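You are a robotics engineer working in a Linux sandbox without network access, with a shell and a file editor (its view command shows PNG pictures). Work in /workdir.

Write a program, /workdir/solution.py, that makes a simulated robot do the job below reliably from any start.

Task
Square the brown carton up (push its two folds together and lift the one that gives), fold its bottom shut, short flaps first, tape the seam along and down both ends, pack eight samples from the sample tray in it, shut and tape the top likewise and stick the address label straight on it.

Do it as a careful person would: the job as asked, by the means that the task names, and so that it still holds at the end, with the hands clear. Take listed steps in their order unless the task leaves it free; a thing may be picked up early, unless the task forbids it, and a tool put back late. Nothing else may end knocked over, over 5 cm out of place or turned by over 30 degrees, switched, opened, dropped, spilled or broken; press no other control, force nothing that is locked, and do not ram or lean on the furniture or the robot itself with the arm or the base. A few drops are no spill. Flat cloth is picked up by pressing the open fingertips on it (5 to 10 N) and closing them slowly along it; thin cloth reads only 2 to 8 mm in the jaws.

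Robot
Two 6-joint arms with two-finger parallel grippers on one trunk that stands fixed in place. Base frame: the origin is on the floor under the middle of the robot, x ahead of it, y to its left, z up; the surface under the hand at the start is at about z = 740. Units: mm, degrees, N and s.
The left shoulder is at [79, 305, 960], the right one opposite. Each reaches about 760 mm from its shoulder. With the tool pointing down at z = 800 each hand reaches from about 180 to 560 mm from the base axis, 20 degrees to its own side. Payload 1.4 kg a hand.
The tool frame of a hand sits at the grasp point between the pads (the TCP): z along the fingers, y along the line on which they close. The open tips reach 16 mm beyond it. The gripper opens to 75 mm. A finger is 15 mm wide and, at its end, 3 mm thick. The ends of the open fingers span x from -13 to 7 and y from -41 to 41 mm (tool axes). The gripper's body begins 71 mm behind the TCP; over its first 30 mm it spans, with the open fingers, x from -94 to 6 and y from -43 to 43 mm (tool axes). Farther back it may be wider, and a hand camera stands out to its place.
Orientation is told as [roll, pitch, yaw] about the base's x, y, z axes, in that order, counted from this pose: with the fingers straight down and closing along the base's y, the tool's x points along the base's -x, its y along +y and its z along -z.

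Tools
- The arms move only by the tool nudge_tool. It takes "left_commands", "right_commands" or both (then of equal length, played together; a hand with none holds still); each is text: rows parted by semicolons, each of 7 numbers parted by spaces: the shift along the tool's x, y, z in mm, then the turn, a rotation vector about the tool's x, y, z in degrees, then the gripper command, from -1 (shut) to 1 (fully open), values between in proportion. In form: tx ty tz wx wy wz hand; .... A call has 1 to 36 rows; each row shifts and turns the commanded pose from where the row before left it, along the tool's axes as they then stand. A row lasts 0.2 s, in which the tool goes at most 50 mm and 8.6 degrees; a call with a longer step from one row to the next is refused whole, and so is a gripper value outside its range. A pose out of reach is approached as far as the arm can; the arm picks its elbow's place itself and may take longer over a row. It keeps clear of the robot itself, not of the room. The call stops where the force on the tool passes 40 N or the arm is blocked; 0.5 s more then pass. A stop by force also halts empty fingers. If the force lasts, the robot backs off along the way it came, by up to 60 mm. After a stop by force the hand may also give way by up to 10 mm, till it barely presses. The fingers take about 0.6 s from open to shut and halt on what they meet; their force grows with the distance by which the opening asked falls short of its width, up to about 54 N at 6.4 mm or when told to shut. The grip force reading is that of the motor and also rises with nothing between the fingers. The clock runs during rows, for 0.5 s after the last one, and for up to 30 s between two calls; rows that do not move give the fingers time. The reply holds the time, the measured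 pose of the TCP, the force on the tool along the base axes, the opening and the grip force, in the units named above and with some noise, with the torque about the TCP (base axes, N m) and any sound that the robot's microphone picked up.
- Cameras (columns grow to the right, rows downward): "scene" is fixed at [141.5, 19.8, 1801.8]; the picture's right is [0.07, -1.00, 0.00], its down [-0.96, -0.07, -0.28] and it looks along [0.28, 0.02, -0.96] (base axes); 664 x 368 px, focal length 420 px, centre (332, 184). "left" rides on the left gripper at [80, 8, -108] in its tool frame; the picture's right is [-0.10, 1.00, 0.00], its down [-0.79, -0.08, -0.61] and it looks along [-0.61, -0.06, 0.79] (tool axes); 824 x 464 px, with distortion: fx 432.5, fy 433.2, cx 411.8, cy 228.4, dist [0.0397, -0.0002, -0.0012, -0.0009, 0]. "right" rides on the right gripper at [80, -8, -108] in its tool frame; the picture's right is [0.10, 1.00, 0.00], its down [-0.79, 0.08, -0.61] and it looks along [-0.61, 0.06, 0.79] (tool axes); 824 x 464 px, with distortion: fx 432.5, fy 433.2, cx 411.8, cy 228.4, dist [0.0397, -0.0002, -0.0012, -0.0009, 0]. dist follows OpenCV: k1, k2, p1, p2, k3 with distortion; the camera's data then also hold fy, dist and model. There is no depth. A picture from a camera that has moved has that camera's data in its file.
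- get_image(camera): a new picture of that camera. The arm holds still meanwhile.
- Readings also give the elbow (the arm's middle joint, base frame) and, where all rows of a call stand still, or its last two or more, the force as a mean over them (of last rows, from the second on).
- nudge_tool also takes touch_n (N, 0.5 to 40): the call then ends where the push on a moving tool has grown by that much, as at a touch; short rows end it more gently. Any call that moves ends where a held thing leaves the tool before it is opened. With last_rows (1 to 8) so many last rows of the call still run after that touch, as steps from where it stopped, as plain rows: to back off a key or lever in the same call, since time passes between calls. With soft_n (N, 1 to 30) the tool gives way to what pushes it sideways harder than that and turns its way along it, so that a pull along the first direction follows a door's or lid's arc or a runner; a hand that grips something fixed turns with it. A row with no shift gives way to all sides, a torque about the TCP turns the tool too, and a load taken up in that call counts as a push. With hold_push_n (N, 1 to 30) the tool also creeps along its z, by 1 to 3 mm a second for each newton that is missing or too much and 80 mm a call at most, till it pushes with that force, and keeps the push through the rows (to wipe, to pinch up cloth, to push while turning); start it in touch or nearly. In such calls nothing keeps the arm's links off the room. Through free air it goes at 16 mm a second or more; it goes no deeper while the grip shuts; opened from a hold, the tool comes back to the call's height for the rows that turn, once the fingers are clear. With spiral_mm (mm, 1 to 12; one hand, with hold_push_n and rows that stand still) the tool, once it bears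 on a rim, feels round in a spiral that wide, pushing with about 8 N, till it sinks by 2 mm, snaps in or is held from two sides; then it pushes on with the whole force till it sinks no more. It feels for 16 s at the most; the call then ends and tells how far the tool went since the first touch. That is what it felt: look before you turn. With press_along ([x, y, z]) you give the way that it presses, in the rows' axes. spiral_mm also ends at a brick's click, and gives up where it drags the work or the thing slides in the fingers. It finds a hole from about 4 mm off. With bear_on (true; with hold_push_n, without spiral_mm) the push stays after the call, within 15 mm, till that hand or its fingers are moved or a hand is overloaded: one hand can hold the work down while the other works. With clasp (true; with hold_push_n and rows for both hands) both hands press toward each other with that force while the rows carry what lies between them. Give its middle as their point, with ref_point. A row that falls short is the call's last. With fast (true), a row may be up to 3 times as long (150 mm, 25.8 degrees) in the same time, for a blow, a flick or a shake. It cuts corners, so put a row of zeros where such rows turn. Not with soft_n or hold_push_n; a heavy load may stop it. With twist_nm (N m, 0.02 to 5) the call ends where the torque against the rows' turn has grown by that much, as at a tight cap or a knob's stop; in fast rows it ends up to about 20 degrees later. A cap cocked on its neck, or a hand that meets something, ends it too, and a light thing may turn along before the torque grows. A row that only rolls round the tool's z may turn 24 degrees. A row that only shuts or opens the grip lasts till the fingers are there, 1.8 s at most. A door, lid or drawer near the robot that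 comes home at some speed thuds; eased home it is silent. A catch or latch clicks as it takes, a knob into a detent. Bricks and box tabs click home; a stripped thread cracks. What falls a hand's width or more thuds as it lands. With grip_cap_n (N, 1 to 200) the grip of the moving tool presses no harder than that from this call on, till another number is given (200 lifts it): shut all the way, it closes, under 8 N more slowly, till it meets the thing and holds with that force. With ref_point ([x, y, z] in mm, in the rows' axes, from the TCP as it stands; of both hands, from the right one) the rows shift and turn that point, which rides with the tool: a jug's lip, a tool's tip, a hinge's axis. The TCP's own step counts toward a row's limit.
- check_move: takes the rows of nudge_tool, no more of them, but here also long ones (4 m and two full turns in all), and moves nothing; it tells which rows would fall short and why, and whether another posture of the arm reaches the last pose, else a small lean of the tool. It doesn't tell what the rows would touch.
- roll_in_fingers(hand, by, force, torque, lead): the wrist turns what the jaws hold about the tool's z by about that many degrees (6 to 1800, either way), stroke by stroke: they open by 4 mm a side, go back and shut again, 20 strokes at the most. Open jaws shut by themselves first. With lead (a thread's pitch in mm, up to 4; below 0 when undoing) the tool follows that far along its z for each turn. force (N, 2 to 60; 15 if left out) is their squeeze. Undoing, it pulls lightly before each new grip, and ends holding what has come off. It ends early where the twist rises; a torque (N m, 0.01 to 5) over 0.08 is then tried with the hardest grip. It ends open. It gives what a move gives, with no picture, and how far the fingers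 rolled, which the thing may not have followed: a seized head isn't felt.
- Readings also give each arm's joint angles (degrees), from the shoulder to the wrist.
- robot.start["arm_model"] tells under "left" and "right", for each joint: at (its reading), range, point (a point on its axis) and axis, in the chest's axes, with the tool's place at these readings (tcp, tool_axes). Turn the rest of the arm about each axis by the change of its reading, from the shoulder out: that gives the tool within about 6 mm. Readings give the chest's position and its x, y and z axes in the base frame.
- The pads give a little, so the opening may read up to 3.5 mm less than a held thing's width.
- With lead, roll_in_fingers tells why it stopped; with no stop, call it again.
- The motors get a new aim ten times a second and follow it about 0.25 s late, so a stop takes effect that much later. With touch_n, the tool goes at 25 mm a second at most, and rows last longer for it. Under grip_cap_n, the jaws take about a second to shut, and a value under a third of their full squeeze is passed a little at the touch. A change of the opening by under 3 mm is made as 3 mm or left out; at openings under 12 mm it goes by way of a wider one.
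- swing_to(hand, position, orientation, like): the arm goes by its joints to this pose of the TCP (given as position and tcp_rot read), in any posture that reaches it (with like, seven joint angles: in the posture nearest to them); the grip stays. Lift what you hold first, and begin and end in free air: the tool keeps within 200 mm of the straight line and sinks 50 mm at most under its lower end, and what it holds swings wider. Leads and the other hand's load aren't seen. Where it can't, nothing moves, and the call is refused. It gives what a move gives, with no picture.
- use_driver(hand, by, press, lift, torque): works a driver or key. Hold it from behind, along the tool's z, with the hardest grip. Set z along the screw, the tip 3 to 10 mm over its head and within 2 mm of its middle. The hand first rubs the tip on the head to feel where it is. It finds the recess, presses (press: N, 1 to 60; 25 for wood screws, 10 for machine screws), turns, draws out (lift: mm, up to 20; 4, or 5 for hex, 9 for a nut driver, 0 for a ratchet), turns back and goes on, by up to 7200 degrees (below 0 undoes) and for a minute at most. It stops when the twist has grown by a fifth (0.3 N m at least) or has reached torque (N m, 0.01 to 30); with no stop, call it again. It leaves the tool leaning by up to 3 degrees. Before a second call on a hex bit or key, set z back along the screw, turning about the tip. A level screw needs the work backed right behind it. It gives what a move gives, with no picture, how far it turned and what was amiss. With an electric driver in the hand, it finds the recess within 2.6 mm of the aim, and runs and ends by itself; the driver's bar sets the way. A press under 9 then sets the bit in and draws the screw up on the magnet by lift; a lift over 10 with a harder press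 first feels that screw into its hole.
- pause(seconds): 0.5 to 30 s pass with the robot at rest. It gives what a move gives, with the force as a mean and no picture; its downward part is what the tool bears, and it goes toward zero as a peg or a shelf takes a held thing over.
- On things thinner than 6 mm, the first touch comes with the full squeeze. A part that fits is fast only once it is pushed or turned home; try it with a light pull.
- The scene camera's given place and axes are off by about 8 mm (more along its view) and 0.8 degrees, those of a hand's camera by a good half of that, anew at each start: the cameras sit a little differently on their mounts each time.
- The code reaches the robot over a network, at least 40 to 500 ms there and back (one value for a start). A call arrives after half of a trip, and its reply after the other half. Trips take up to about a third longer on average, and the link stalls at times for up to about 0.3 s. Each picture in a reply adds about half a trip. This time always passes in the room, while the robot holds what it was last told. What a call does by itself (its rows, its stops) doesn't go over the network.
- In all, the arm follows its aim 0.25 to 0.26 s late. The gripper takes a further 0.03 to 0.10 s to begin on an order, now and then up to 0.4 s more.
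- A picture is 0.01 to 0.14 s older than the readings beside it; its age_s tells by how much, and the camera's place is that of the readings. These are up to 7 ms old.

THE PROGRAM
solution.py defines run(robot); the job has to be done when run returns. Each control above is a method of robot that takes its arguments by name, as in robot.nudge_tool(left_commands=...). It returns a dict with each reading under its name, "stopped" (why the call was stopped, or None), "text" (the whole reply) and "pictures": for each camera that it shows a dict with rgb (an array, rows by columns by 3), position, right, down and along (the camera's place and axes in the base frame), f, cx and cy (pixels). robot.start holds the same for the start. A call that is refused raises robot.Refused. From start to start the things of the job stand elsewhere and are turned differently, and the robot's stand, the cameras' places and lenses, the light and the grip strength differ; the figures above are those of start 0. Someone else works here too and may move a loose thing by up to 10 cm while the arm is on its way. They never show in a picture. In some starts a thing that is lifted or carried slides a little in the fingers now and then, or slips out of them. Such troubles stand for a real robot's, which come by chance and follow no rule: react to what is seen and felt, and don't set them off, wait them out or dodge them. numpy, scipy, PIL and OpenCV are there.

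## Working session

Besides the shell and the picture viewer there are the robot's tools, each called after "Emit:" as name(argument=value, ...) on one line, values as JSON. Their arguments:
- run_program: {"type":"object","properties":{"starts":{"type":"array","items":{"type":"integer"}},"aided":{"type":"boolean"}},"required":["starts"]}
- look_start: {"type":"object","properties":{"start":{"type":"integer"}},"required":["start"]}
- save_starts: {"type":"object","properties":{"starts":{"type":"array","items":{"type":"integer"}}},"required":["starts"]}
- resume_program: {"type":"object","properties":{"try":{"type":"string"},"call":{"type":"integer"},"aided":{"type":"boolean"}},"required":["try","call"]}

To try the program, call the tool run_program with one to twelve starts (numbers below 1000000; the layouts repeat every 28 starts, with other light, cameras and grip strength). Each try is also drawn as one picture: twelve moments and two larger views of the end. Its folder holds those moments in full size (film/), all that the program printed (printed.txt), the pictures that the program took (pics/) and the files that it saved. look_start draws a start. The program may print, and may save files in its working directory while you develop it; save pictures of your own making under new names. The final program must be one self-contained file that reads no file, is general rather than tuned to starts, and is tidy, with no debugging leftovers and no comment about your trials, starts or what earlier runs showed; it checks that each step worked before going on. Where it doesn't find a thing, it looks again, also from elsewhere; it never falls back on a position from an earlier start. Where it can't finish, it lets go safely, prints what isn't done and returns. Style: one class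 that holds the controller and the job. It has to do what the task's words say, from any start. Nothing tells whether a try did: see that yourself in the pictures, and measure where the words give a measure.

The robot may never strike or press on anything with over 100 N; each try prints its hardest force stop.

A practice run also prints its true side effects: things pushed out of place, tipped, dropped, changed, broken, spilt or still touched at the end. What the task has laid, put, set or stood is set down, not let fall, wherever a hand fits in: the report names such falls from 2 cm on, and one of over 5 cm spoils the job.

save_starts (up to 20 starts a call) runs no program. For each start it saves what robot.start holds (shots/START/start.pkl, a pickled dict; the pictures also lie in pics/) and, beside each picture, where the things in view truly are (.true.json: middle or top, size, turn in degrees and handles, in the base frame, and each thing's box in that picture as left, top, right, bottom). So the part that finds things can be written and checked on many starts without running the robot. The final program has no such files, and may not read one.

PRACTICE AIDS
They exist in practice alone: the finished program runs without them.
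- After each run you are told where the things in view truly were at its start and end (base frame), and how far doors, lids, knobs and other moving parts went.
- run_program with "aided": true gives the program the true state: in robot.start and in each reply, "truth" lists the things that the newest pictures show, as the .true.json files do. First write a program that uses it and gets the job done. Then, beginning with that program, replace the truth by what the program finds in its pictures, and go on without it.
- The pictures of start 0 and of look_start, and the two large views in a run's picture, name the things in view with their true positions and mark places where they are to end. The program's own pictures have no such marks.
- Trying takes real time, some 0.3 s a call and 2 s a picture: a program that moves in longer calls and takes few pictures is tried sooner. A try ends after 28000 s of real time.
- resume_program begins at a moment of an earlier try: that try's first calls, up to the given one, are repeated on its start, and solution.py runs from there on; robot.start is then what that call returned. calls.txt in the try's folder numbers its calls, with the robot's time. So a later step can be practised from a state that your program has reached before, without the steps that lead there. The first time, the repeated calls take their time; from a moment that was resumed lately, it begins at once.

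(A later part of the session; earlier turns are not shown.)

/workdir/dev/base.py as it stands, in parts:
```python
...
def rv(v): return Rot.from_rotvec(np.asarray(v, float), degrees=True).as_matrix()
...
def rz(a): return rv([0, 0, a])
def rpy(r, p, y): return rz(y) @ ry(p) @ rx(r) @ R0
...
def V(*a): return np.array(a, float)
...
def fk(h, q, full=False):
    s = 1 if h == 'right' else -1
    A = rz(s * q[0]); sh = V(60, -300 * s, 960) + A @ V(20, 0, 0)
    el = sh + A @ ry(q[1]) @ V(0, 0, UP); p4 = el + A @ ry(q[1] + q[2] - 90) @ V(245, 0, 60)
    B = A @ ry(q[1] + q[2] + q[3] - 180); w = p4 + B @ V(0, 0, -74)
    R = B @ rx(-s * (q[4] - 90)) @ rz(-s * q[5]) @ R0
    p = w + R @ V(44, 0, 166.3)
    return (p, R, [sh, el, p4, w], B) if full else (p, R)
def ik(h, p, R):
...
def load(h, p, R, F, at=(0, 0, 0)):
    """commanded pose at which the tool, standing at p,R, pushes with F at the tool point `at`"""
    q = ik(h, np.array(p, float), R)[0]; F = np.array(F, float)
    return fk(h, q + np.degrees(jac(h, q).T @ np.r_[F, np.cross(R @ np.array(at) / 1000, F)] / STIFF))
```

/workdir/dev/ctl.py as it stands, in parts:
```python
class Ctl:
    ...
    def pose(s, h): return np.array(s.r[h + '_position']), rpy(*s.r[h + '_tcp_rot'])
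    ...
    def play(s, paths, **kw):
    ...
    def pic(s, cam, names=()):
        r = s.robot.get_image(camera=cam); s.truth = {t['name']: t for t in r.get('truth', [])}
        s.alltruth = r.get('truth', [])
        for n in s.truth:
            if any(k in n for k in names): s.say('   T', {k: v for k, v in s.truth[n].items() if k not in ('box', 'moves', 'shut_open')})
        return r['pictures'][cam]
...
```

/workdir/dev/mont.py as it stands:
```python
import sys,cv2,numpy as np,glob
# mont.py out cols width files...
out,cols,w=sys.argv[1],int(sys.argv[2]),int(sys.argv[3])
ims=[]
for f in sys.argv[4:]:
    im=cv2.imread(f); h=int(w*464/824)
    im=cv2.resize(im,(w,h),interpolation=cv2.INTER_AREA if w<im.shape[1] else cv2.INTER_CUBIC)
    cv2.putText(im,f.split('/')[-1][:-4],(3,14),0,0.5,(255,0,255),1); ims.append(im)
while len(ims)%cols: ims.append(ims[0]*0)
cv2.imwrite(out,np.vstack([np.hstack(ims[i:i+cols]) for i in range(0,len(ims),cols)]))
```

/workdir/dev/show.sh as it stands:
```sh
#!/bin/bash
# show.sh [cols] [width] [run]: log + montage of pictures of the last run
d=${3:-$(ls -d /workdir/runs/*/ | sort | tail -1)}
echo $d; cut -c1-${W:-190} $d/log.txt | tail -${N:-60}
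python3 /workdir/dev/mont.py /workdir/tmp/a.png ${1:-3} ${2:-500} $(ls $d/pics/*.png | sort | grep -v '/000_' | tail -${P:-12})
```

Emit:
run_program(starts=[6], aided=true)

```text
start 6: the program ran to its end; ended at 61 s after 40 calls; force stops 0; side effects: none; picture: runs/010_start6/film.png
truly, at the start (base frame, mm): brown carton middle [350.0, 49.0, 742.0], turned -90.0 degrees; sample middle [402.0, 427.0, 768.0], turned -110.0 degrees; brown carton inside top [300.0, 49.0, 818.0], turned -90.0 degrees; sample middle [325.0, 442.0, 768.0], turned -99.0 degrees; sample middle [310.0, 359.0, 768.0], turned -92.0 degrees; sample middle [479.0, 412.0, 768.0], turned -96.0 degrees; sample middle [233.0, 374.0, 768.0], turned -106.0 degrees; sample middle [249.0, 456.0, 768.0], turned -113.0 degrees; sample middle [386.0, 345.0, 768.0], turned -103.0 degrees; sample middle [463.0, 330.0, 768.0], turned -89.0 degrees; address label middle [385.0, -464.0, 820.0], turned -90.0 degrees; brown carton left bottom flap middle [260.0, 84.0, 748.0], turned to 0.0 degrees (shut 90.0, open 0.0); brown carton front bottom flap middle [256.0, 49.0, 742.0], turned to 0.0 degrees (shut 90.0, open 0.0); brown carton left wall middle [350.0, 84.0, 748.0], turned to 2.0 degrees (shut 90.0, open 0.0); brown carton back bottom flap middle [256.0, -101.0, 751.0], turned to 0.0 degrees (shut 90.0, open 0.0); brown carton back wall middle [350.0, -101.0, 751.0], turned to 178.0 degrees (shut 90.0, open 0.0)
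truly, at the end (base frame, mm): brown carton middle [353.0, 154.0, 742.0], turned -91.0 degrees; sample middle [402.0, 427.0, 768.0], turned -110.0 degrees; brown carton inside top [303.0, 155.0, 818.0], turned -91.0 degrees; sample middle [325.0, 442.0, 768.0], turned -99.0 degrees; sample middle [310.0, 359.0, 768.0], turned -92.0 degrees; sample middle [479.0, 412.0, 768.0], turned -96.0 degrees; sample middle [386.0, 345.0, 768.0], turned -103.0 degrees; sample middle [463.0, 330.0, 768.0], turned -89.0 degrees; address label middle [385.0, -464.0, 820.0], turned -90.0 degrees; brown carton front bottom flap middle [259.0, 156.0, 742.0], turned to 0.0 degrees (shut 90.0, open 0.0); brown carton left bottom flap middle [263.0, 191.0, 748.0], turned to 0.0 degrees (shut 90.0, open 0.0); red tape gun middle [376.0, -318.0, 774.0], turned 0.0 degrees; brown carton back bottom flap middle [257.0, 6.0, 751.0], turned to 0.0 degrees (shut 90.0, open 0.0); brown carton left wall middle [353.0, 190.0, 748.0], turned to 2.0 degrees (shut 90.0, open 0.0); tape gun tray middle [380.0, -391.0, 746.0], turned -90.0 degrees; brown carton right bottom flap middle [260.0, -29.0, 744.0], turned to -0.0 degrees (shut 90.0, open 0.0)
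truly, parts that move: brown carton left bottom flap turns from 90 (shut) to 0 (open) degrees: 0 at the start, 0 to 0 on the way, 0 at the end; brown carton front bottom flap turns from 90 (shut) to 0 (open) degrees: 0 at the start, 0 to 0 on the way, 0 at the end; brown carton left wall turns from 90 (shut) to 0 (open) degrees: 2 at the start, 2 to 2.1 on the way, 2 at the end; brown carton back bottom flap turns from 90 (shut) to 0 (open) degrees: 0 at the start, 0 to 0 on the way, 0 at the end; brown carton back wall turns from 90 (shut) to 0 (open) degrees: 178 at the start, 178 to 178 on the way, 178 at the end; brown carton left top flap turns from 90 (shut) to 0 (open) degrees: 0 at the start, 0 to 0 on the way, 0 at the end; brown carton front top flap turns from 90 (shut) to 0 (open) degrees: 0 at the start, 0 to 0 on the way, 0 at the end; brown carton back top flap turns from 90 (shut) to 0 (open) degrees: 0 at the start, 0 to 0 on the way, 0 at the end
```

```bash
cd /workdir; N=90 dev/show.sh 3 500 | sed -E 's/^( *[0-9.]+ [lr]) .* F /\1 F /'
```

```text
/workdir/runs/010_start6/
   2.4 l F [0.7 1.2 1.3] w 0.0 43.2 
   2.4 r F [ 1.3 -0.8  0.5] w 0.0 43.9 
TRIAL 15 15 745 765
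   3.9 l F [-1.4  0.8  2.3] w 0.0 42.9 
   3.9 r F [-1.3 -2.9 11.5] w 0.0 43.7 
   5.3 l F [-0.9  6.5  9.9] w 0.0 43.5 
   5.3 r F [-2.3 -9.2 20.6] w 0.0 43.9 
   6.7 l F [ 0.1 -0.1  0.4] w 0.0 43.7 
   6.7 r F [-0.6 -1.1  0. ] w 0.0 44.4 
   8.6 l F [0.5 1.  1. ] w 0.0 44.3 
   8.6 r F [ 0.1  0.3 -0.7] w 0.0 43.4 
      T brown carton:[[351.0, 87.0, 742.0], -91.0, 0] left wall:[[352.0, 122.0, 748.0], 2.0] back wall:[[349.0, -63.0, 751.0], 178.0]
  10.0 l F [-0.5  0.3  0.1] w 0.0 43.6 
  10.0 r F [-0.9  0.   1.3] w 0.0 44.2 
      T brown carton:[[351.0, 87.0, 742.0], -91.0, 0] left wall:[[352.0, 122.0, 748.0], 2.0] back wall:[[349.0, -63.0, 751.0], 178.0]
  11.3 l F [-0.8  0.5  0.8] w 0.0 43.9 
  11.3 r F [-0.4  0.8  0.4] w 0.0 44.1 
      T brown carton:[[351.0, 87.0, 742.0], -91.0, 0] left wall:[[352.0, 122.0, 748.0], 2.0] back wall:[[349.0, -63.0, 751.0], 178.0]
  13.9 l F [-0.3  0.5  1.2] w 0.0 43.3 
  13.9 r F [-1.9 -1.1  0.7] w 0.0 43.7 
TRIAL 15 15 775 746
  14.9 l F [ 0.6 -2.6  3.3] w 0.0 43.6 
  14.9 r F [0.4 0.8 2. ] w 0.0 43.7 
  16.2 l F [-1.7  3.7 15.4] w 0.0 43.1 
  16.2 r F [-2.  -7.9 18.1] w 0.0 44.2 
  17.7 l F [-0.5  1.   1.7] w 0.0 43.8 
  17.7 r F [-0.2 -0.1  0.2] w 0.0 43.6 
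  20.1 l F [ 0.9 -0.4 -0.8] w 0.0 43.6 
  20.1 r F [-0.5 -0.3 -0.2] w 0.0 43.6 
      T brown carton:[[353.0, 91.0, 742.0], -91.0, 0] left wall:[[353.0, 126.0, 748.0], 2.0] back wall:[[350.0, -59.0, 751.0], 178.0]
  21.5 l F [ 0.6  0.9 -0.3] w 0.0 43.4 
  21.5 r F [1.3 0.1 0.5] w 0.0 43.6 
      T brown carton:[[353.0, 91.0, 742.0], -91.0, 0] back wall:[[350.0, -59.0, 751.0], 178.0] left wall:[[353.0, 126.0, 748.0], 2.0]
  22.7 l F [ 0.8  0.7 -0.3] w 0.0 43.6 
  22.7 r F [ 1.3  1.  -1.3] w 0.0 43.8 
      T brown carton:[[353.0, 91.0, 742.0], -91.0, 0] back wall:[[350.0, -59.0, 751.0], 178.0] left wall:[[353.0, 126.0, 748.0], 2.0]
  25.7 l F [-1.4  0.8  1.3] w 0.0 44.0 
  25.7 r F [-0.4  0.7  0.5] w 0.0 44.4 
TRIAL -5 -5 750 765
  27.1 l F [-4.2 -4.4 24.6] w 0.0 43.6 
  27.1 r F [-1.8  0.7  2. ] w 0.0 43.7 
  28.5 l F [-3.5 -1.  26.3] w 0.0 43.3 
  28.5 r F [-1.1 -2.5  4. ] w 0.0 43.2 
  30.1 l F [-3.9  6.3 23.6] w 0.0 43.9 
  30.1 r F [-1.8 -0.5  1.3] w 0.0 43.7 
  32.2 l F [ 0.3  0.3 -0.8] w 0.0 44.1 
  32.2 r F [ 2.7  0.9 -1.2] w 0.0 43.7 
      T brown carton:[[355.0, 98.0, 742.0], -91.0, 0] left wall:[[355.0, 133.0, 748.0], 2.0] back wall:[[352.0, -52.0, 751.0], 178.0]
  33.8 l F [ 0.8 -0.4  0.2] w 0.0 43.7 
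  33.8 r F [ 1.3  1.  -1.2] w 0.0 43.7 
      T brown carton:[[355.0, 98.0, 742.0], -91.0, 0] back wall:[[352.0, -52.0, 751.0], 178.0] left wall:[[355.0, 133.0, 748.0], 2.0]
  35.0 l F [-0.7 -0.4 -0.8] w 0.0 44.0 
  35.0 r F [ 0.  -0.1 -0.3] w 0.0 43.8 
      T brown carton:[[355.0, 98.0, 742.0], -91.0, 0] back wall:[[352.0, -52.0, 751.0], 178.0] left wall:[[355.0, 133.0, 748.0], 2.0]
  38.1 l F [-2.  -2.  17.2] w 0.0 43.7 
  38.1 r F [-0.8 -0.7  1.5] w 0.0 43.5 
TRIAL 30 -5 750 765
  39.5 l F [ 0.8 -0.5  4.4] w 0.0 43.9 
  39.5 r F [0.2 3.7 3.2] w 0.0 43.8 
  40.9 l F [-1.7  4.4 11.7] w 0.0 43.2 
  40.9 r F [-1.1 -2.8  4.2] w 0.0 43.8 
  42.3 l F [ 1.3  0.1 -1.7] w 0.0 43.6 
  42.3 r F [-2.  -0.3  0.6] w 0.0 43.5 
  44.5 l F [-1.   0.6 -0.2] w 0.0 44.0 
  44.5 r F [-0.5 -0.2 -0.5] w 0.0 43.4 
      T brown carton:[[350.0, 135.0, 742.0], -91.0, 0] left wall:[[350.0, 170.0, 748.0], 2.0]
  46.2 l F [ 1.5 -0.6 -1.7] w 0.0 43.4 
  46.2 r F [-0.5 -0.1  0.8] w 0.0 43.4 
      T brown carton:[[350.0, 135.0, 742.0], -91.0, 0] left wall:[[350.0, 170.0, 748.0], 2.0] back wall:[[349.0, -15.0, 751.0], 178.0]
  47.4 l F [ 0.4  0.5 -1.2] w 0.0 43.4 
  47.4 r F [-0.8 -0.4  0.2] w 0.0 43.4 
      T brown carton:[[350.0, 135.0, 742.0], -91.0, 0] back wall:[[349.0, -15.0, 751.0], 178.0] left wall:[[350.0, 170.0, 748.0], 2.0]
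  50.4 l F [-1.2 -0.2  0.7] w 0.0 44.0 
  50.4 r F [0.4 0.1 0.2] w 0.0 43.6 
  52.7 l F [-1.3 -0.2 -0.8] w 0.0 43.7 
  52.7 r F [ 1.   0.2 -0.9] w 0.0 43.8 
   T {'name': 'brown carton left bottom flap', 'centre': [263.0, 191.0, 748.0], 'handles': [[233.0, 167.0, 749.0]], 'axis': [-0.01, -1.0, 0.03], 'pivot': [301.0, 190.0, 748.0], 'now': 0.0}
   T {'name': 'brown carton front bottom flap', 'centre': [259.0, 156.0, 742.0], 'handles': [[229.0, 192.0, 742.0]], 'axis': [0.01, 1.0, 0.0], 'pivot': [297.0, 155.0, 742.0], 'now': 0.0}
  56.6 l F [-0.2 -0.1  2. ] w 0.0 43.6 
  56.6 r F [ 0.   0.2 -0.4] w 0.0 44.0 
  59.5 l F [ 0.2  0.2 -0.5] w 0.0 43.6 
      T brown carton:[[353.0, 154.0, 742.0], -91.0, 0] left bottom flap:[[263.0, 191.0, 748.0], 0.0]
  61.0 l F [ 1.  -0.9  0.2] w 0.0 43.6 
      T brown carton:[[353.0, 154.0, 742.0], -91.0, 0] left bottom flap:[[263.0, 191.0, 748.0], 0.0]
```

```bash
cd /workdir
python3 - <<'E'
s=open('dev/ctl.py').read()
s=s.replace("    def mv(","""    def jpath(s, h, p, R, g=None):
        qa, qb = ik(h, *s.cmd[h])[0], ik(h, np.array(p, float), R)[0]
        n = int(np.abs(qb - qa).max() / 7) + 1
        return [(*fk(h, qa + (qb - qa) * t), s.g[h] if g is None else g) for t in np.arange(1, n + 1) / n]
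    def jgo(s, **w): return s.play({h: s.jpath(h, *a) for h, a in w.items()})
    def mv(""")
open('dev/ctl.py','w').write(s)
E
cat > dev/e4.py <<'E'
def run(robot):
    c = Ctl(robot); rng = np.random.default_rng(1)
    S = np.array([t['centre'] for t in robot.start['truth'] if t['name'] == 'sample']).mean(0)
    out = []
    park = {'left': fk('left', V(-60, -10, 100, 60, 90, 0)), 'right': fk('right', V(-30, -10, 100, 60, 90, 0))}
    c.jgo(right=park['right'] + (-1,), left=park['left'] + (-1,))
    for h in ('left', 'right'):
        n = 0
        while n < 30:
            p = V(rng.uniform(280, 580), rng.uniform(-100, 450) if h == 'left' else rng.uniform(-200, 250), rng.uniform(850, 1020))
            R = rz(rng.uniform(-150, 150)) @ rpy(rng.uniform(-50, 50), rng.uniform(-75, 15), 0)
            q, m = ik(h, p, R)
            if m < 8: continue
            d = R.T @ (S - p) - V(80, 0, -108)
            if not (8 < np.degrees(np.arctan2(-d[0], d[2])) - 10 < 22 and abs(d[1]) < 0.5 * np.linalg.norm(d)): continue
            if min(min(a[2], (a + b @ V(100, 0, -120))[2]) for a, b, g in c.jpath(h, p, R)) < 840: continue
            c.jgo(**{h: (p, R)}); c.r = robot.pause(seconds=0.5); pic = c.pic(h); n += 1
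            out.append((h, c.q(h), c.pose(h), {k: v for k, v in pic.items() if k != 'rgb'}, c.alltruth))
        c.jgo(**{h: park[h]})
    pickle.dump(out, open('cal.pkl', 'wb'))
E
cat dev/base.py dev/ctl.py dev/e4.py > solution.py
```

```text
(no output)
```

Emit:
run_program(starts=[2,25,22], aided=true)

```text
start 2: the program ran to its end; ended at 304 s after 183 calls; force stops 0; side effects: none; picture: runs/011_start2/film.png
truly, at the start (base frame, mm): brown carton middle [465.0, 1.0, 742.0], turned -94.0 degrees; sample middle [322.0, 270.0, 768.0], turned 96.0 degrees; brown carton inside top [416.0, 4.0, 818.0], turned -94.0 degrees; sample middle [400.0, 355.0, 768.0], turned 88.0 degrees; sample middle [322.0, 354.0, 768.0], turned 103.0 degrees; sample middle [400.0, 271.0, 768.0], turned 81.0 degrees; sample middle [556.0, 356.0, 768.0], turned 85.0 degrees; sample middle [556.0, 272.0, 768.0], turned 78.0 degrees; sample middle [478.0, 271.0, 768.0], turned 93.0 degrees; sample middle [478.0, 355.0, 768.0], turned 100.0 degrees; address label middle [485.0, -514.0, 820.0], turned -90.0 degrees; sample tray middle [439.0, 313.0, 746.0], turned 91.0 degrees; brown carton left bottom flap middle [378.0, 41.0, 748.0], turned to 0.0 degrees (shut 90.0, open 0.0); brown carton front bottom flap middle [371.0, 7.0, 742.0], turned to 0.0 degrees (shut 90.0, open 0.0); brown carton back bottom flap middle [362.0, -143.0, 751.0], turned to 0.0 degrees (shut 90.0, open 0.0); brown carton left wall middle [467.0, 36.0, 748.0], turned to 2.0 degrees (shut 90.0, open 0.0)
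truly, at the end (base frame, mm): brown carton middle [465.0, 1.0, 742.0], turned -94.0 degrees; sample middle [322.0, 270.0, 768.0], turned 96.0 degrees; brown carton inside top [416.0, 4.0, 818.0], turned -94.0 degrees; sample middle [400.0, 355.0, 768.0], turned 88.0 degrees; sample middle [322.0, 354.0, 768.0], turned 103.0 degrees; sample middle [400.0, 271.0, 768.0], turned 81.0 degrees; sample middle [556.0, 356.0, 768.0], turned 85.0 degrees; sample middle [556.0, 272.0, 768.0], turned 78.0 degrees; sample middle [478.0, 271.0, 768.0], turned 93.0 degrees; sample middle [478.0, 355.0, 768.0], turned 100.0 degrees; address label middle [485.0, -514.0, 820.0], turned -90.0 degrees; label feeder middle [511.0, -514.0, 782.0], turned -90.0 degrees; red tape gun middle [476.0, -368.0, 774.0], turned 0.0 degrees; tape gun tray middle [480.0, -441.0, 746.0], turned -90.0 degrees; brown carton right bottom flap middle [363.0, -178.0, 744.0], turned to -0.0 degrees (shut 90.0, open 0.0); sample tray middle [439.0, 313.0, 746.0], turned 91.0 degrees
truly, parts that move: brown carton left bottom flap turns from 90 (shut) to 0 (open) degrees: 0 at the start, 0 to 0 on the way, 0 at the end; brown carton front bottom flap turns from 90 (shut) to 0 (open) degrees: 0 at the start, 0 to 0 on the way, 0 at the end; brown carton back bottom flap turns from 90 (shut) to 0 (open) degrees: 0 at the start, 0 to 0 on the way, 0 at the end; brown carton left wall turns from 90 (shut) to 0 (open) degrees: 2 at the start, 2 to 2 on the way, 2 at the end; brown carton right bottom flap turns from 90 (shut) to 0 (open) degrees: -0 at the start, -0 to -0 on the way, -0 at the end; brown carton back wall turns from 90 (shut) to 0 (open) degrees: 178 at the start, 178 to 178 on the way, 178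 at the end; brown carton left top flap turns from 90 (shut) to 0 (open) degrees: 0 at the start, 0 to 0 on the way, 0 at the end; brown carton front top flap turns from 90 (shut) to 0 (open) degrees: 0 at the start, 0 to 0 on the way, 0 at the end

start 25: the program ran to its end; ended at 274 s after 183 calls; force stops 0; side effects: none; picture: runs/011_start25/film.png
truly, at the start (base frame, mm): brown carton middle [400.0, -1.0, 742.0], turned -90.0 degrees; sample middle [501.0, 221.0, 768.0], turned 72.0 degrees; brown carton inside top [350.0, -1.0, 818.0], turned -90.0 degrees; sample middle [457.0, 327.0, 768.0], turned 68.0 degrees; sample middle [383.0, 354.0, 768.0], turned 82.0 degrees; sample middle [575.0, 195.0, 768.0], turned 58.0 degrees; sample middle [355.0, 275.0, 768.0], turned 75.0 degrees; sample middle [428.0, 248.0, 768.0], turned 61.0 degrees; sample middle [530.0, 300.0, 768.0], turned 79.0 degrees; sample middle [603.0, 274.0, 768.0], turned 65.0 degrees; address label middle [435.0, -514.0, 820.0], turned -90.0 degrees; brown carton front bottom flap middle [306.0, -1.0, 742.0], turned to 0.0 degrees (shut 90.0, open 0.0); brown carton left bottom flap middle [310.0, 34.0, 748.0], turned to 0.0 degrees (shut 90.0, open 0.0); brown carton back bottom flap middle [306.0, -151.0, 751.0], turned to 0.0 degrees (shut 90.0, open 0.0); brown carton left wall middle [400.0, 34.0, 748.0], turned to 2.0 degrees (shut 90.0, open 0.0); sample tray middle [479.0, 274.0, 746.0], turned 70.0 degrees
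truly, at the end (base frame, mm): sample middle [501.0, 221.0, 768.0], turned 72.0 degrees; brown carton inside top [350.0, -1.0, 818.0], turned -90.0 degrees; sample middle [457.0, 327.0, 768.0], turned 68.0 degrees; sample middle [383.0, 354.0, 768.0], turned 82.0 degrees; sample middle [575.0, 195.0, 768.0], turned 58.0 degrees; sample middle [355.0, 275.0, 768.0], turned 75.0 degrees; sample middle [406.0, 306.0, 768.0], turned 57.0 degrees; sample middle [530.0, 300.0, 768.0], turned 79.0 degrees; sample middle [603.0, 274.0, 768.0], turned 65.0 degrees; address label middle [435.0, -514.0, 820.0], turned -90.0 degrees; label feeder middle [461.0, -514.0, 782.0], turned -90.0 degrees; red tape gun middle [426.0, -368.0, 774.0], turned 0.0 degrees; tape gun tray middle [430.0, -441.0, 746.0], turned -90.0 degrees; brown carton back bottom flap middle [306.0, -151.0, 751.0], turned to 0.0 degrees (shut 90.0, open 0.0); brown carton back wall middle [400.0, -151.0, 751.0], turned to 178.0 degrees (shut 90.0, open 0.0)
truly, parts that move: brown carton front bottom flap turns from 90 (shut) to 0 (open) degrees: 0 at the start, 0 to 0 on the way, 0 at the end; brown carton left bottom flap turns from 90 (shut) to 0 (open) degrees: 0 at the start, 0 to 0 on the way, 0 at the end; brown carton back bottom flap turns from 90 (shut) to 0 (open) degrees: 0 at the start, 0 to 0 on the way, 0 at the end; brown carton left wall turns from 90 (shut) to 0 (open) degrees: 2 at the start, 2 to 2 on the way, 2 at the end; brown carton back wall turns from 90 (shut) to 0 (open) degrees: 178 at the start, 178 to 178 on the way, 178 at the end; brown carton left top flap turns from 90 (shut) to 0 (open) degrees: 0 at the start, 0 to 0 on the way, 0 at the end; brown carton front top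 flap turns from 90 (shut) to 0 (open) degrees: 0 at the start, 0 to 0 on the way, 0 at the end; brown carton back top flap turns from 90 (shut) to 0 (open) degrees: 0 at the start, 0 to 0 on the way, 0 at the end

start 22: the program ran to its end; ended at 282 s after 183 calls; force stops 0; side effects: none; picture: runs/011_start22/film.png
truly, at the start (base frame, mm): brown carton middle [409.0, 0.0, 742.0], turned -80.0 degrees; sample middle [466.0, 299.0, 768.0], turned -114.0 degrees; brown carton inside top [360.0, -8.0, 818.0], turned -80.0 degrees; sample middle [294.0, 258.0, 768.0], turned -110.0 degrees; sample middle [391.0, 319.0, 768.0], turned -103.0 degrees; sample middle [315.0, 339.0, 768.0], turned -117.0 degrees; sample middle [369.0, 238.0, 768.0], turned -96.0 degrees; sample middle [520.0, 198.0, 768.0], turned -93.0 degrees; sample middle [444.0, 218.0, 768.0], turned -107.0 degrees; sample middle [541.0, 279.0, 768.0], turned -100.0 degrees; address label middle [385.0, -514.0, 820.0], turned -90.0 degrees; brown carton front bottom flap middle [316.0, -16.0, 742.0], turned to 0.0 degrees (shut 90.0, open 0.0); brown carton left bottom flap middle [314.0, 19.0, 748.0], turned to 0.0 degrees (shut 90.0, open 0.0); sample tray middle [417.0, 268.0, 746.0], turned -105.0 degrees; brown carton back bottom flap middle [342.0, -164.0, 751.0], turned to 0.0 degrees (shut 90.0, open 0.0); brown carton left wall middle [403.0, 35.0, 748.0], turned to 2.0 degrees (shut 90.0, open 0.0)
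truly, at the end (base frame, mm): brown carton middle [409.0, 0.0, 742.0], turned -80.0 degrees; sample middle [466.0, 299.0, 768.0], turned -114.0 degrees; brown carton inside top [360.0, -8.0, 818.0], turned -80.0 degrees; sample middle [294.0, 258.0, 768.0], turned -110.0 degrees; sample middle [391.0, 319.0, 768.0], turned -103.0 degrees; sample middle [315.0, 339.0, 768.0], turned -117.0 degrees; sample middle [369.0, 238.0, 768.0], turned -96.0 degrees; sample middle [520.0, 198.0, 768.0], turned -93.0 degrees; sample middle [444.0, 218.0, 768.0], turned -107.0 degrees; sample middle [541.0, 279.0, 768.0], turned -100.0 degrees; address label middle [385.0, -514.0, 820.0], turned -90.0 degrees; label feeder middle [411.0, -514.0, 782.0], turned -90.0 degrees; red tape gun middle [376.0, -368.0, 774.0], turned 0.0 degrees; tape gun tray middle [380.0, -441.0, 746.0], turned -90.0 degrees; brown carton back bottom flap middle [342.0, -164.0, 751.0], turned to 0.0 degrees (shut 90.0, open 0.0); brown carton back wall middle [434.0, -148.0, 751.0], turned to 178.0 degrees (shut 90.0, open 0.0)
truly, parts that move: brown carton front bottom flap turns from 90 (shut) to 0 (open) degrees: 0 at the start, 0 to 0 on the way, 0 at the end; brown carton left bottom flap turns from 90 (shut) to 0 (open) degrees: 0 at the start, 0 to 0 on the way, 0 at the end; brown carton back bottom flap turns from 90 (shut) to 0 (open) degrees: 0 at the start, 0 to 0 on the way, 0 at the end; brown carton left wall turns from 90 (shut) to 0 (open) degrees: 2 at the start, 2 to 2 on the way, 2 at the end; brown carton back wall turns from 90 (shut) to 0 (open) degrees: 178 at the start, 178 to 178 on the way, 178 at the end; brown carton left top flap turns from 90 (shut) to 0 (open) degrees: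 0 at the start, 0 to 0 on the way, 0 at the end; brown carton front top flap turns from 90 (shut) to 0 (open) degrees: 0 at the start, 0 to 0 on the way, 0 at the end; brown carton back top flap turns from 90 (shut) to 0 (open) degrees: 0 at the start, 0 to 0 on the way, 0 at the end
```

```bash
cd /workdir; ls -l --time-style=full-iso runs/011_start*/cal.pkl
cat > dev/cal1.py <<'E'
exec(open('/workdir/dev/base.py').read())
from scipy.optimize import least_squares
def proj(cam,P,pos,A):
    d=(P-pos)@A
    x,y=d[...,0]/d[...,2],d[...,1]/d[...,2]; k1,k2,p1,p2,k3=cam['dist']; r=x*x+y*y; f=1+k1*r+k2*r*r
    return np.stack([cam['f']*(x*f+2*p1*x*y+p2*(r+2*x*x))+cam['cx'],cam['fy']*(y*f+p1*(r+2*y*y)+2*p2*x*y)+cam['cy']],-1)
t=np.linspace(0,6.283,48)
def cyl(r0=21,r1=22.5): return np.vstack([np.c_[r*np.cos(t),r*np.sin(t),0*t+z] for r,z in ((r0,-23),(r1,12),(r1,23))])
C=cyl()
res={}
for st in (2,25,22):
    D=pickle.load(open(f'/workdir/runs/011_start{st}/cal.pkl','rb')); res[st]=[]
    for h,q,(p,R),cam,tr in D:
        S=[x for x in tr if x['name']=='sample' and 'box' in x and x['box'][0]>0 and x['box'][1]>0 and x['box'][2]<824 and x['box'][3]<464]
        if len(S)<5: continue
        P=np.array([x['centre'] for x in S])[:,None]+C; B=np.array([x['box'] for x in S])
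        A=np.column_stack([cam['right'],cam['down'],cam['along']]); pos=cam['position']
        def f(x):
            u=proj(cam,P,p+x[:3]+rv(x[3:])@(pos-p),rv(x[3:])@A)
            return (np.c_[u.min(1),u.max(1)]-B).ravel()
        s=least_squares(f,np.zeros(6),loss='soft_l1')
        res[st].append((h,q,p,R,cam,P,B))
        if st==2 and len(res[st])%2: print(h[0],q,len(S),'dp',s.x[:3],'dr tool',R.T@s.x[3:],'rms %.1f'%np.sqrt(np.mean(s.fun**2)))
pickle.dump(res,open('/workdir/tmp/cal.pkl','wb'))
E
python3 dev/cal1.py
```

```text
-rw-r--r-- 1 agent agent 195642 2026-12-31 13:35:44.848089332 +0000 runs/011_start2/cal.pkl
-rw-r--r-- 1 agent agent 195905 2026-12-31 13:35:30.554751800 +0000 runs/011_start22/cal.pkl
-rw-r--r-- 1 agent agent 198150 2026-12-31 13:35:18.961178174 +0000 runs/011_start25/cal.pkl
```

```bash
cd /workdir; python3 -c "
import pickle
D=pickle.load(open('runs/011_start2/cal.pkl','rb'))
print(D[3][4][1], D[3][3])
"; ls runs/011_start2/pics | head -12 | tr '\n' ' ';  ls runs/011_start2/pics/*.png | wc -l; python3 dev/mont.py tmp/a.png 3 412 $(ls runs/011_start2/pics/*.png | sort | awk 'NR%10==5')
```

```text
{'name': 'sample', 'centre': [322.0, 270.0, 768.0], 'size': [45.0, 45.0, 46.0], 'yaw': 96.0, 'tilt': 0, 'foot_top_z': [745.0, 791.0]} {'position': array([215.7, 131.4, 989.7]), 'right': array([-0.1791,  0.9641,  0.1963]), 'down': array([ 0.6013, -0.0506,  0.7975]), 'along': array([ 0.7786,  0.2608, -0.5707]), 'f': 432.5, 'cx': 411.8, 'cy': 228.4, 'fy': 433.2, 'dist': array([ 0.0397, -0.0002, -0.0012, -0.0009,  0.    ]), 'model': 'radial', 'age_s': 0.108}
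000_left.json 000_left.png 000_right.json 000_right.png 000_scene.json 000_scene.png 005_left.json 005_left.png 008_left.json 008_left.png 013_left.json 013_left.png 63
```

View /workdir/tmp/a.png

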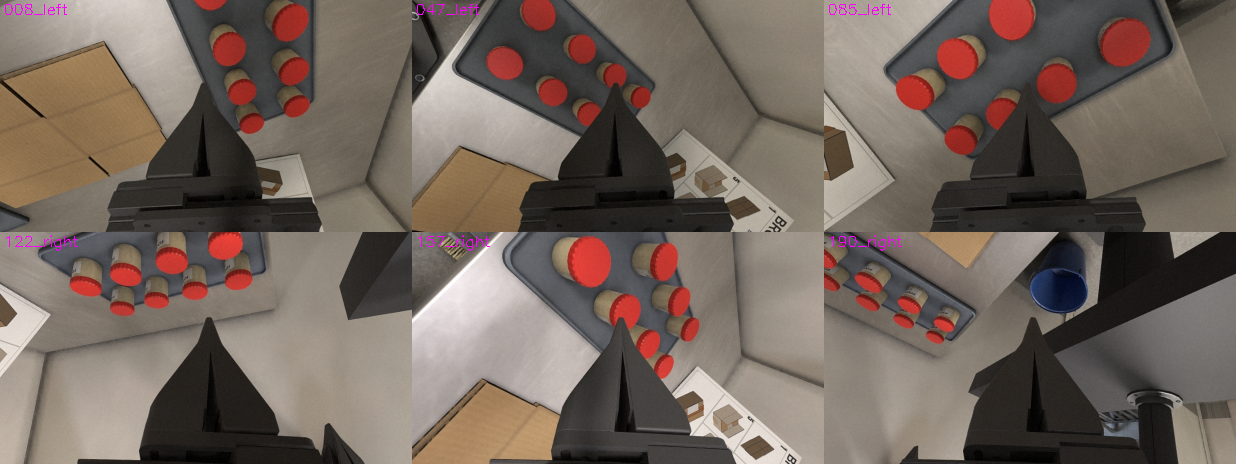

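```bash
cd /workdir; cat > dev/cal1.py <<'E'
exec(open('/workdir/dev/base.py').read())
import glob
from scipy.optimize import least_squares
def proj(cam,P,pos,A):
    d=(P-pos)@A
    x,y=d[...,0]/d[...,2],d[...,1]/d[...,2]; k1,k2,p1,p2,k3=cam['dist']; r=x*x+y*y; f=1+k1*r+k2*r*r
    return np.stack([cam['f']*(x*f+2*p1*x*y+p2*(r+2*x*x))+cam['cx'],cam['fy']*(y*f+p1*(r+2*y*y)+2*p2*x*y)+cam['cy']],-1)
t=np.linspace(0,6.283,40)
def cyl(r=22.5,h=10): return np.vstack([np.c_[r*np.cos(t),r*np.sin(t),0*t+z] for z in (23-h,23)])
def cen(u):
    out=[]
    for a in u:
        H=a[cv2.convexHull(a.astype(np.float32),returnPoints=False).ravel()]; G=np.roll(H,-1,0); w=H[:,0]*G[:,1]-H[:,1]*G[:,0]
        out.append([*((H+G)*w[:,None]).sum(0)/3/w.sum(),np.sqrt(abs(w.sum())/2/np.pi)])
    return np.array(out)
if __name__=='__main__':
  C=cyl()
  res={}
  for st in (2,25,22):
    D=pickle.load(open(f'/workdir/runs/011_start{st}/cal.pkl','rb')); res[st]=[]
    F=sorted(glob.glob(f'/workdir/runs/011_start{st}/pics/*.png'))[3:]
    for (h,q,(p,R),cam,tr),fn in zip(D,F):
        im=cv2.GaussianBlur(cv2.imread(fn).astype(np.float32),(0,0),0.7)
        m=((im[...,2]>1.75*im[...,1])&(im[...,2]>50)).astype(np.uint8)
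        n,lab,stt,ce=cv2.connectedComponentsWithStats(m); B=[]
        for i in range(1,n):
            x,y,w,hh,a=stt[i]
            if a<100 or x<2 or y<2 or x+w>822 or y+hh>462: continue
            c=max(cv2.findContours((lab==i).astype(np.uint8),0,1)[0],key=len)
            if cv2.contourArea(c)<0.965*cv2.contourArea(cv2.convexHull(c)): continue
            c=c[:,0]
            if (np.abs(c[:,0]-412)<(c[:,1]-150)*0.65).any(): continue
            B.append([*(ce[i]+0.5),np.sqrt(a/np.pi)])
        B=np.array(B)
        if len(B)<3: continue
        S=np.array([x['centre'] for x in tr if x['name']=='sample'])
        A=np.column_stack([cam['right'],cam['down'],cam['along']]); pos=cam['position']
        u=cen(proj(cam,S[:,None]+C,pos,A))
        best=min(((np.minimum(np.linalg.norm(B[:,None,:2]-(u[:,:2]+d),axis=2).min(1),25).mean()+0.03*np.linalg.norm(d),tuple(d)) for d in (B[:,None,:2]-u[:,:2]).reshape(-1,2) if np.linalg.norm(d)<70))
        dd=np.linalg.norm(B[:,None,:2]-(u[:,:2]+best[1]),axis=2); j=dd.argmin(1); ok=(dd.min(1)<25)&(np.abs(B[:,2]/u[j,2]-1)<0.15)
        B=B[ok]; P=S[j[ok]]
        if len(B)<3: continue
        def f(x): return (cen(proj(cam,P[:,None]+C,p+x[:3]+rv(x[3:])@(pos-p),rv(x[3:])@A))-B).ravel()
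        s=least_squares(f,np.zeros(6),loss='soft_l1')
        res[st].append((h,q,p,R,cam,P,B))
        if st==2 and len(B)>4: print(h[0],q,len(B),'dp',s.x[:3],'dr tool',R.T@s.x[3:],'rms %.1f'%np.sqrt(np.mean(s.fun**2)),'%.2f'%s.fun[2::3].mean())
  pickle.dump(res,open('/workdir/tmp/cal.pkl','wb'))
E
python3 dev/cal1.py
```

```text
l [18.4 13.2 99.1 66.2 97.8  1.4] 5 dp [-2.2 -3.7 12.8] dr tool [-2.6 -2.2 -2.4] rms 0.3 0.49
l [  -6.8    2.2  103.3   45.2   76.4 -102.9] 5 dp [-6.5  4.5 15.1] dr tool [-0.4  2.3 -2. ] rms 0.4 0.53
l [ 23.9 -10.6 125.7  31.9 102.8  69. ] 6 dp [-8.9 -3.  13.3] dr tool [ 1.4 -2.7 -2.4] rms 0.3 0.50
l [ 17.    2.3 107.4  79.2 116.3  73.7] 7 dp [ 2.2 -7.6  9.5] dr tool [ 2.1 -3.5 -3.5] rms 0.4 0.67
l [23.7 17.5 92.4 76.2 91.8  3.2] 6 dp [ 0.1 -1.8  9.9] dr tool [-2.8 -2.5 -2.7] rms 0.4 0.54
l [ 24.   -7.  123.5  43.6  95.1  22.5] 6 dp [-5.5 -0.3 12.7] dr tool [-1.3 -2.8 -2.5] rms 0.4 0.53
l [-17.5  11.  102.1  62.6  87.2  26.3] 5 dp [-2.8  1.9 13.7] dr tool [-1.5 -3.  -2.5] rms 0.4 0.56
l [ -31.9  -19.7  150.6   21.    54.7 -101.9] 8 dp [-12.   10.9  10.6] dr tool [-0.4  2.1 -1.8] rms 0.5 0.64
l [-21.5   4.8 125.5  51.8  54.8 -58.3] 7 dp [-7.2 12.   7.8] dr tool [-2.   1.6 -1.2] rms 0.5 0.76
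l [ 33.4  25.7  86.8  76.1 121.3  74.2] 5 dp [ -1.5 -10.8   9.2] dr tool [ 1.9 -3.6 -3.6] rms 0.3 0.47
l [ 11.1  25.2  69.5  77.   98.  101.2] 7 dp [-3.5 -3.4 13.7] dr tool [ 3.2 -2.  -2.4] rms 0.4 0.47
l [ 24.2 -19.4 146.5  19.7 110.8  24.8] 5 dp [-9.7 -1.7 13.9] dr tool [-0.8 -2.8 -3.1] rms 0.3 0.49
l [ 33.1  -6.1 140.4  24.1 121.2  81.5] 5 dp [-6.2 -4.9 12.9] dr tool [ 2.1 -2.9 -3.3] rms 0.4 0.57
l [-16.9   1.1 102.5  59.7  78.1 -59.5] 5 dp [-7.8  4.8 14.5] dr tool [-2.6  1.1 -2.1] rms 0.4 0.56
l [ -5.6   3.5 112.7  61.9 100.9  27.7] 7 dp [-0.7 -1.  11.6] dr tool [-0.9 -3.3 -2.9] rms 0.4 0.61
l [ 12.1  10.2 113.5  28.  105.6  61. ] 5 dp [-7.1 -5.  13.4] dr tool [ 1.  -3.  -2.6] rms 0.5 0.71
l [ 23.2  29.8  77.5  58.2 118.5  98.8] 6 dp [ -7.  -10.1  14.5] dr tool [ 3.  -1.9 -2.9] rms 0.4 0.53
r [57.3 35.8 67.5 43.5 78.9 -1.6] 7 dp [ 3.4  6.6 -1.6] dr tool [ 1.6 -0.6 -1.8] rms 0.4 0.52
r [51.3 52.4 58.  28.5 57.7 27.4] 6 dp [ 1.8  7.5 -4.3] dr tool [ 1.  -1.  -2.1] rms 0.4 0.63
r [ 3.5 27.4 87.  76.3 41.1 -0.8] 5 dp [  1.   -0.5 -11.4] dr tool [ 0.9 -0.8 -2.5] rms 0.2 0.30
r [  18.6   -7.6  127.1   26.7   51.  -105.9] 5 dp [-5.9  4.2  0.7] dr tool [ 0.3  2.  -1.8] rms 0.2 0.29
r [35.8 46.5 70.2 36.5 47.3  8.1] 5 dp [ 1.6  6.5 -5.5] dr tool [ 1.3 -0.8 -2.3] rms 0.3 0.40
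r [ 39.3  32.5  86.7  25.4  50.5 -17.2] 8 dp [-0.1  8.2 -1.3] dr tool [ 1.5  0.1 -2.2] rms 0.3 0.48
r [ 31.4  10.1 112.1   3.8  81.7 -44.3] 8 dp [-2.1  4.3  3.6] dr tool [ 1.3  0.5 -1.5] rms 0.2 0.33
r [ 43.4   2.9 119.    7.4  89.9 -40.1] 8 dp [-3.2  6.3  3.2] dr tool [ 1.3  0.3 -1.6] rms 0.2 0.32
r [ 53.5  43.6  54.   54.6  72.8 -32.9] 7 dp [-1.   9.1 -1.6] dr tool [ 1.6  0.5 -1.9] rms 0.4 0.52
r [ 15.5   0.5 117.1  55.2  31.5 -59. ] 5 dp [-0.8  6.4 -4.2] dr tool [ 0.9  1.  -2.6] rms 0.2 0.31
r [ 25.6 -14.7 129.2  32.1  54.9 -33.5] 7 dp [ 1.5  4.9 -1.3] dr tool [ 1.6  0.1 -2. ] rms 0.2 0.23
r [ 37.7  18.5  96.   28.   60.4 -41.7] 8 dp [-0.4  6.3  0.9] dr tool [ 1.5  0.6 -1.9] rms 0.2 0.39
r [ 59.5  18.6  93.3  26.  120.  -19.8] 7 dp [-1.   5.1  2.8] dr tool [ 1.3 -0.2 -1.2] rms 0.3 0.40
r [ 35.2  -4.6 110.1  62.1  68.8 -84. ] 6 dp [-3.5  7.3 -2.1] dr tool [ 1.1  1.7 -1.8] rms 0.2 0.33
r [ 29.3  20.3  95.5  31.5  57.1 -73.6] 7 dp [-3.9  7.1  1.9] dr tool [ 0.9  1.5 -2. ] rms 0.2 0.34
r [ 12.9  20.3  92.3  35.5  56.2 -31.2] 8 dp [ 1.3  3.4 -0.8] dr tool [ 1.3  0.1 -1.9] rms 0.2 0.26
r [13.3 30.8 96.6 57.4 41.2 -1.8] 6 dp [  0.2   1.8 -10.2] dr tool [ 1.1 -1.  -2.5] rms 0.2 0.25
r [ 23.5  50.5  48.6  47.3  47.7 -62.7] 8 dp [-0.   4.5  1.5] dr tool [ 1.1  1.4 -1.8] rms 0.3 0.41
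r [ 56.4   3.4 115.7  26.5  90.7 -64.7] 5 dp [-3.2  6.3  1.2] dr tool [ 1.1  1.1 -1.4] rms 0.2 0.33
r [11.  14.7 95.8 70.1 53.4 -4. ] 8 dp [ 1.5  0.1 -9.3] dr tool [ 1.1 -0.9 -2.1] rms 0.2 0.25
```

```bash
cd /workdir; cat > dev/cal2.py <<'E'
__name__='x'
exec(open('/workdir/dev/cal1.py').read())
np.set_printoptions(precision=2)
res=pickle.load(open('/workdir/tmp/cal.pkl','rb'))
def grav(h,q):
    def U(q):
        p,R,(sh,el,p4,w),B=fk(h,q,True)
        return 9.81e-3*(1.47*(sh[2]+el[2])/2+0.98*(el[2]+p4[2])/2+0.47*w[2]+0.4*w[2]+0.7*(w+R@V(0,0,70))[2])
    return np.array([-(U(q+0.01*np.eye(6)[i])-U(q))/np.radians(0.01) for i in range(6)])
for st in res:
  for h in ('left','right'):
    D=[d for d in res[st] if d[0]==h]
    Q=[ik(h,d[2],d[3])[0] for d in D]; Q=[d[1] for d in D]; G=[grav(h,q) for q in Q]
    def f(x,out=None):
        r=[]; C=cyl(22.5+x[12],8+x[13])
        for (hh,_,p,R,cam,P,B),q,g in zip(D,Q,G):
            dq=x[:6].copy()
            if len(x)>14: dq[1:5]+=x[14:18]*g[1:5]
            if len(x)>18: dq+=x[18:24]*(q-V(0,0,90,60,90,0))/100
            p0,Ra=fk(h,q); p1,R1=fk(h,q+dq); dR=R1@Ra.T
            A=np.column_stack([cam['right'],cam['down'],cam['along']]); pos=cam['position']
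            r.append((cen(proj(cam,P[:,None]+C,p+p1-p0+dR@(pos-p+R@x[6:9]),dR@R@rv(x[9:12])@R.T@A))-B).ravel())
            if out is not None: out.append(p1-p0)
        return np.r_[np.concatenate(r),x*0.05]
    for n in (14,18,24):
        s=least_squares(f,np.zeros(n),loss='soft_l1',f_scale=0.5,diff_step=None,max_nfev=12)
        o=[];f(s.x,o)
        print(st,h,n,'rms %.2f'%np.sqrt(np.mean(s.fun**2)),'dq',s.x[:6],'cam',s.x[6:12],s.x[12:14],s.x[14:],'dp',np.mean(o,0),np.std(o,0))
E
time python3 dev/cal2.py
```

```text
2 left 14 rms 1.51 dq [ 0.74  0.19  0.28 -1.45  2.46  2.  ] cam [  4.81  -0.11 -14.92   0.44  -0.71  -1.21] [-0.34  1.31] [] dp [ 4.91  0.98 -1.28] [1.75 1.81 1.85]
2 left 18 rms 1.27 dq [ 0.96 -3.45  2.25 -1.75  2.66  2.27] cam [ 2.04 -0.47 -6.51  0.22 -0.35 -1.04] [-0.49  1.25] [ 0.18 -0.12  0.96  2.91] dp [-0.29  0.59  4.51] [2.17 1.55 2.29]
2 left 24 rms 1.19 dq [ 0.85 -3.28  1.5  -1.    2.53  2.31] cam [ 1.58 -0.58 -7.25  0.17 -0.15 -0.93] [-0.29  0.9 ] [ 0.16 -0.12  0.79  2.17  0.92  1.34  0.89 -0.02 -0.12  0.16] dp [-0.46  0.42  6.16] [2.31 2.06 2.32]
2 right 14 rms 1.05 dq [ 0.42  0.01  1.14 -2.06  1.09 -3.73] cam [-4.44  4.87  1.13 -0.17  0.08  2.45] [-0.67  2.34] [] dp [ 3.13  0.82 -4.17] [1.87 1.76 3.21]
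2 right 18 rms 0.92 dq [ 0.4  -1.41  1.41 -2.01  1.15 -0.27] cam [-5.79 -3.47  4.78 -0.38  0.21 -1.  ] [-0.33  1.58] [0.06 0.01 0.48 0.93] dp [-0.21 -0.73 -0.82] [1.03 1.05 2.36]
2 right 24 rms 1.29 dq [ 0.42  0.02 -0.08 -0.65  1.34 -0.59] cam [-0.31 -0.    0.19  0.   -0.39 -0.54] [0.54 0.28] [ 0.01  0.02 -0.19  0.    0.15 -0.02  0.13 -0.02  0.05  0.32] dp [ 1.89  1.4  -0.91] [1.06 1.21 2.07]
25 left 14 rms 1.57 dq [-0.78  0.47 -0.59  1.11 -1.14  2.07] cam [-4.58 -1.04  2.11  0.26  0.31  0.67] [0.05 0.88] [] dp [-0.85  0.83 -0.57] [1.2  1.25 1.46]
25 left 18 rms 1.46 dq [-0.84  1.72 -0.67  1.36 -1.19  1.13] cam [-1.37 -0.55  1.14  0.54 -0.15 -0.12] [0.29 0.43] [-0.06 -0.13  0.11 -0.95] dp [ 1.04  1.4  -1.4 ] [0.86 1.11 1.52]
25 left 24 rms 1.02 dq [-0.7   0.6  -0.85  1.57 -1.08  1.46] cam [-2.78 -1.13  5.68  0.32 -0.06  0.03] [-0.15  1.09] [ 0.11 -0.15  0.75  1.55 -0.9  -2.47 -0.09  0.4   0.64 -0.2 ] dp [0.93 0.91 0.51] [1.31 1.28 1.7 ]
25 right 14 rms 1.28 dq [-1.66  0.99 -0.22  1.3  -3.34 -3.88] cam [ 2.11  1.89  4.13  0.28 -0.3   2.27] [-0.85  3.13] [] dp [ 2.7  -5.6  -6.82] [1.75 2.25 4.17]
25 right 18 rms 1.49 dq [-1.72  0.88 -0.06  0.71 -3.34 -1.35] cam [-0.08 -0.56  0.63  0.58 -0.07 -0.12] [0.69 0.57] [ 0.02  0.03  0.01 -0.97] dp [ 1.67 -5.43 -8.22] [1.91 2.09 4.95]
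25 right 24 rms 1.63 dq [-1.64  1.14 -0.01  0.63 -3.63 -1.17] cam [-0.03 -0.37  0.37  0.67  0.02 -0.36] [0.66 0.52] [ 0.03 -0.03  0.2  -0.32 -0.42 -0.22 -0.01  0.53  0.35  0.32] dp [ 2.9  -4.43 -8.64] [1.99 2.18 5.15]
22 left 14 rms 1.63 dq [-0.72  0.39 -0.32  0.78 -0.78  3.66] cam [ 2.1   6.66 -1.74 -0.5  -0.33  2.44] [-0.3   1.67] [] dp [-1.19  0.21 -0.67] [1.99 1.46 1.48]
22 left 18 rms 1.35 dq [-0.7   0.58 -0.14  0.84 -0.79  0.98] cam [ 2.77 -0.04 -1.4  -0.72 -0.12 -0.28] [-0.23  1.46] [-0.04 -0.08  0.53 -0.62] dp [-0.86  1.3   0.49] [1.1  0.93 1.24]
22 left 24 rms 1.01 dq [-0.6   0.03 -1.32  0.94 -0.78  0.62] cam [ 2.45  0.15 -0.56 -0.58 -0.13 -0.54] [-0.26  1.16] [ 0.06  0.12  0.32  0.52 -1.34 -0.65  0.21 -0.27 -0.32 -0.39] dp [-0.5   1.54  0.61] [1.41 1.48 1.2 ]
22 right 14 rms 1.67 dq [-1.94  0.93  0.25  4.27 -0.04 -5.26] cam [-11.4   -0.26   0.05  -0.32   0.95   2.21] [ 1.22 -0.64] [] dp [ -2.88 -19.28 -11.68] [5.52 3.84 5.29]
22 right 18 rms 1.29 dq [-1.35  3.85 -5.03  6.36  0.61 -5.87] cam [-5.55 -3.04  3.36 -0.67  0.08  2.54] [-0.53  2.05] [-0.12  0.33  0.21  0.25] dp [  1.26 -14.68  -9.5 ] [3.69 2.89 5.7 ]
22 right 24 rms 2.51 dq [-1.25  0.39  0.13  0.92  0.28 -1.19] cam [-0.25  0.01  0.07  0.29 -0.3  -0.81] [0.85 0.34] [-0.07  0.56 -0.16 -0.27 -0.93  0.01 -0.01  0.22  0.27  0.61] dp [ -6.33 -17.24 -16.7 ] [5.3  5.09 6.01]
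real	0m33.987s
user	0m38.054s
sys	0m0.060s
```

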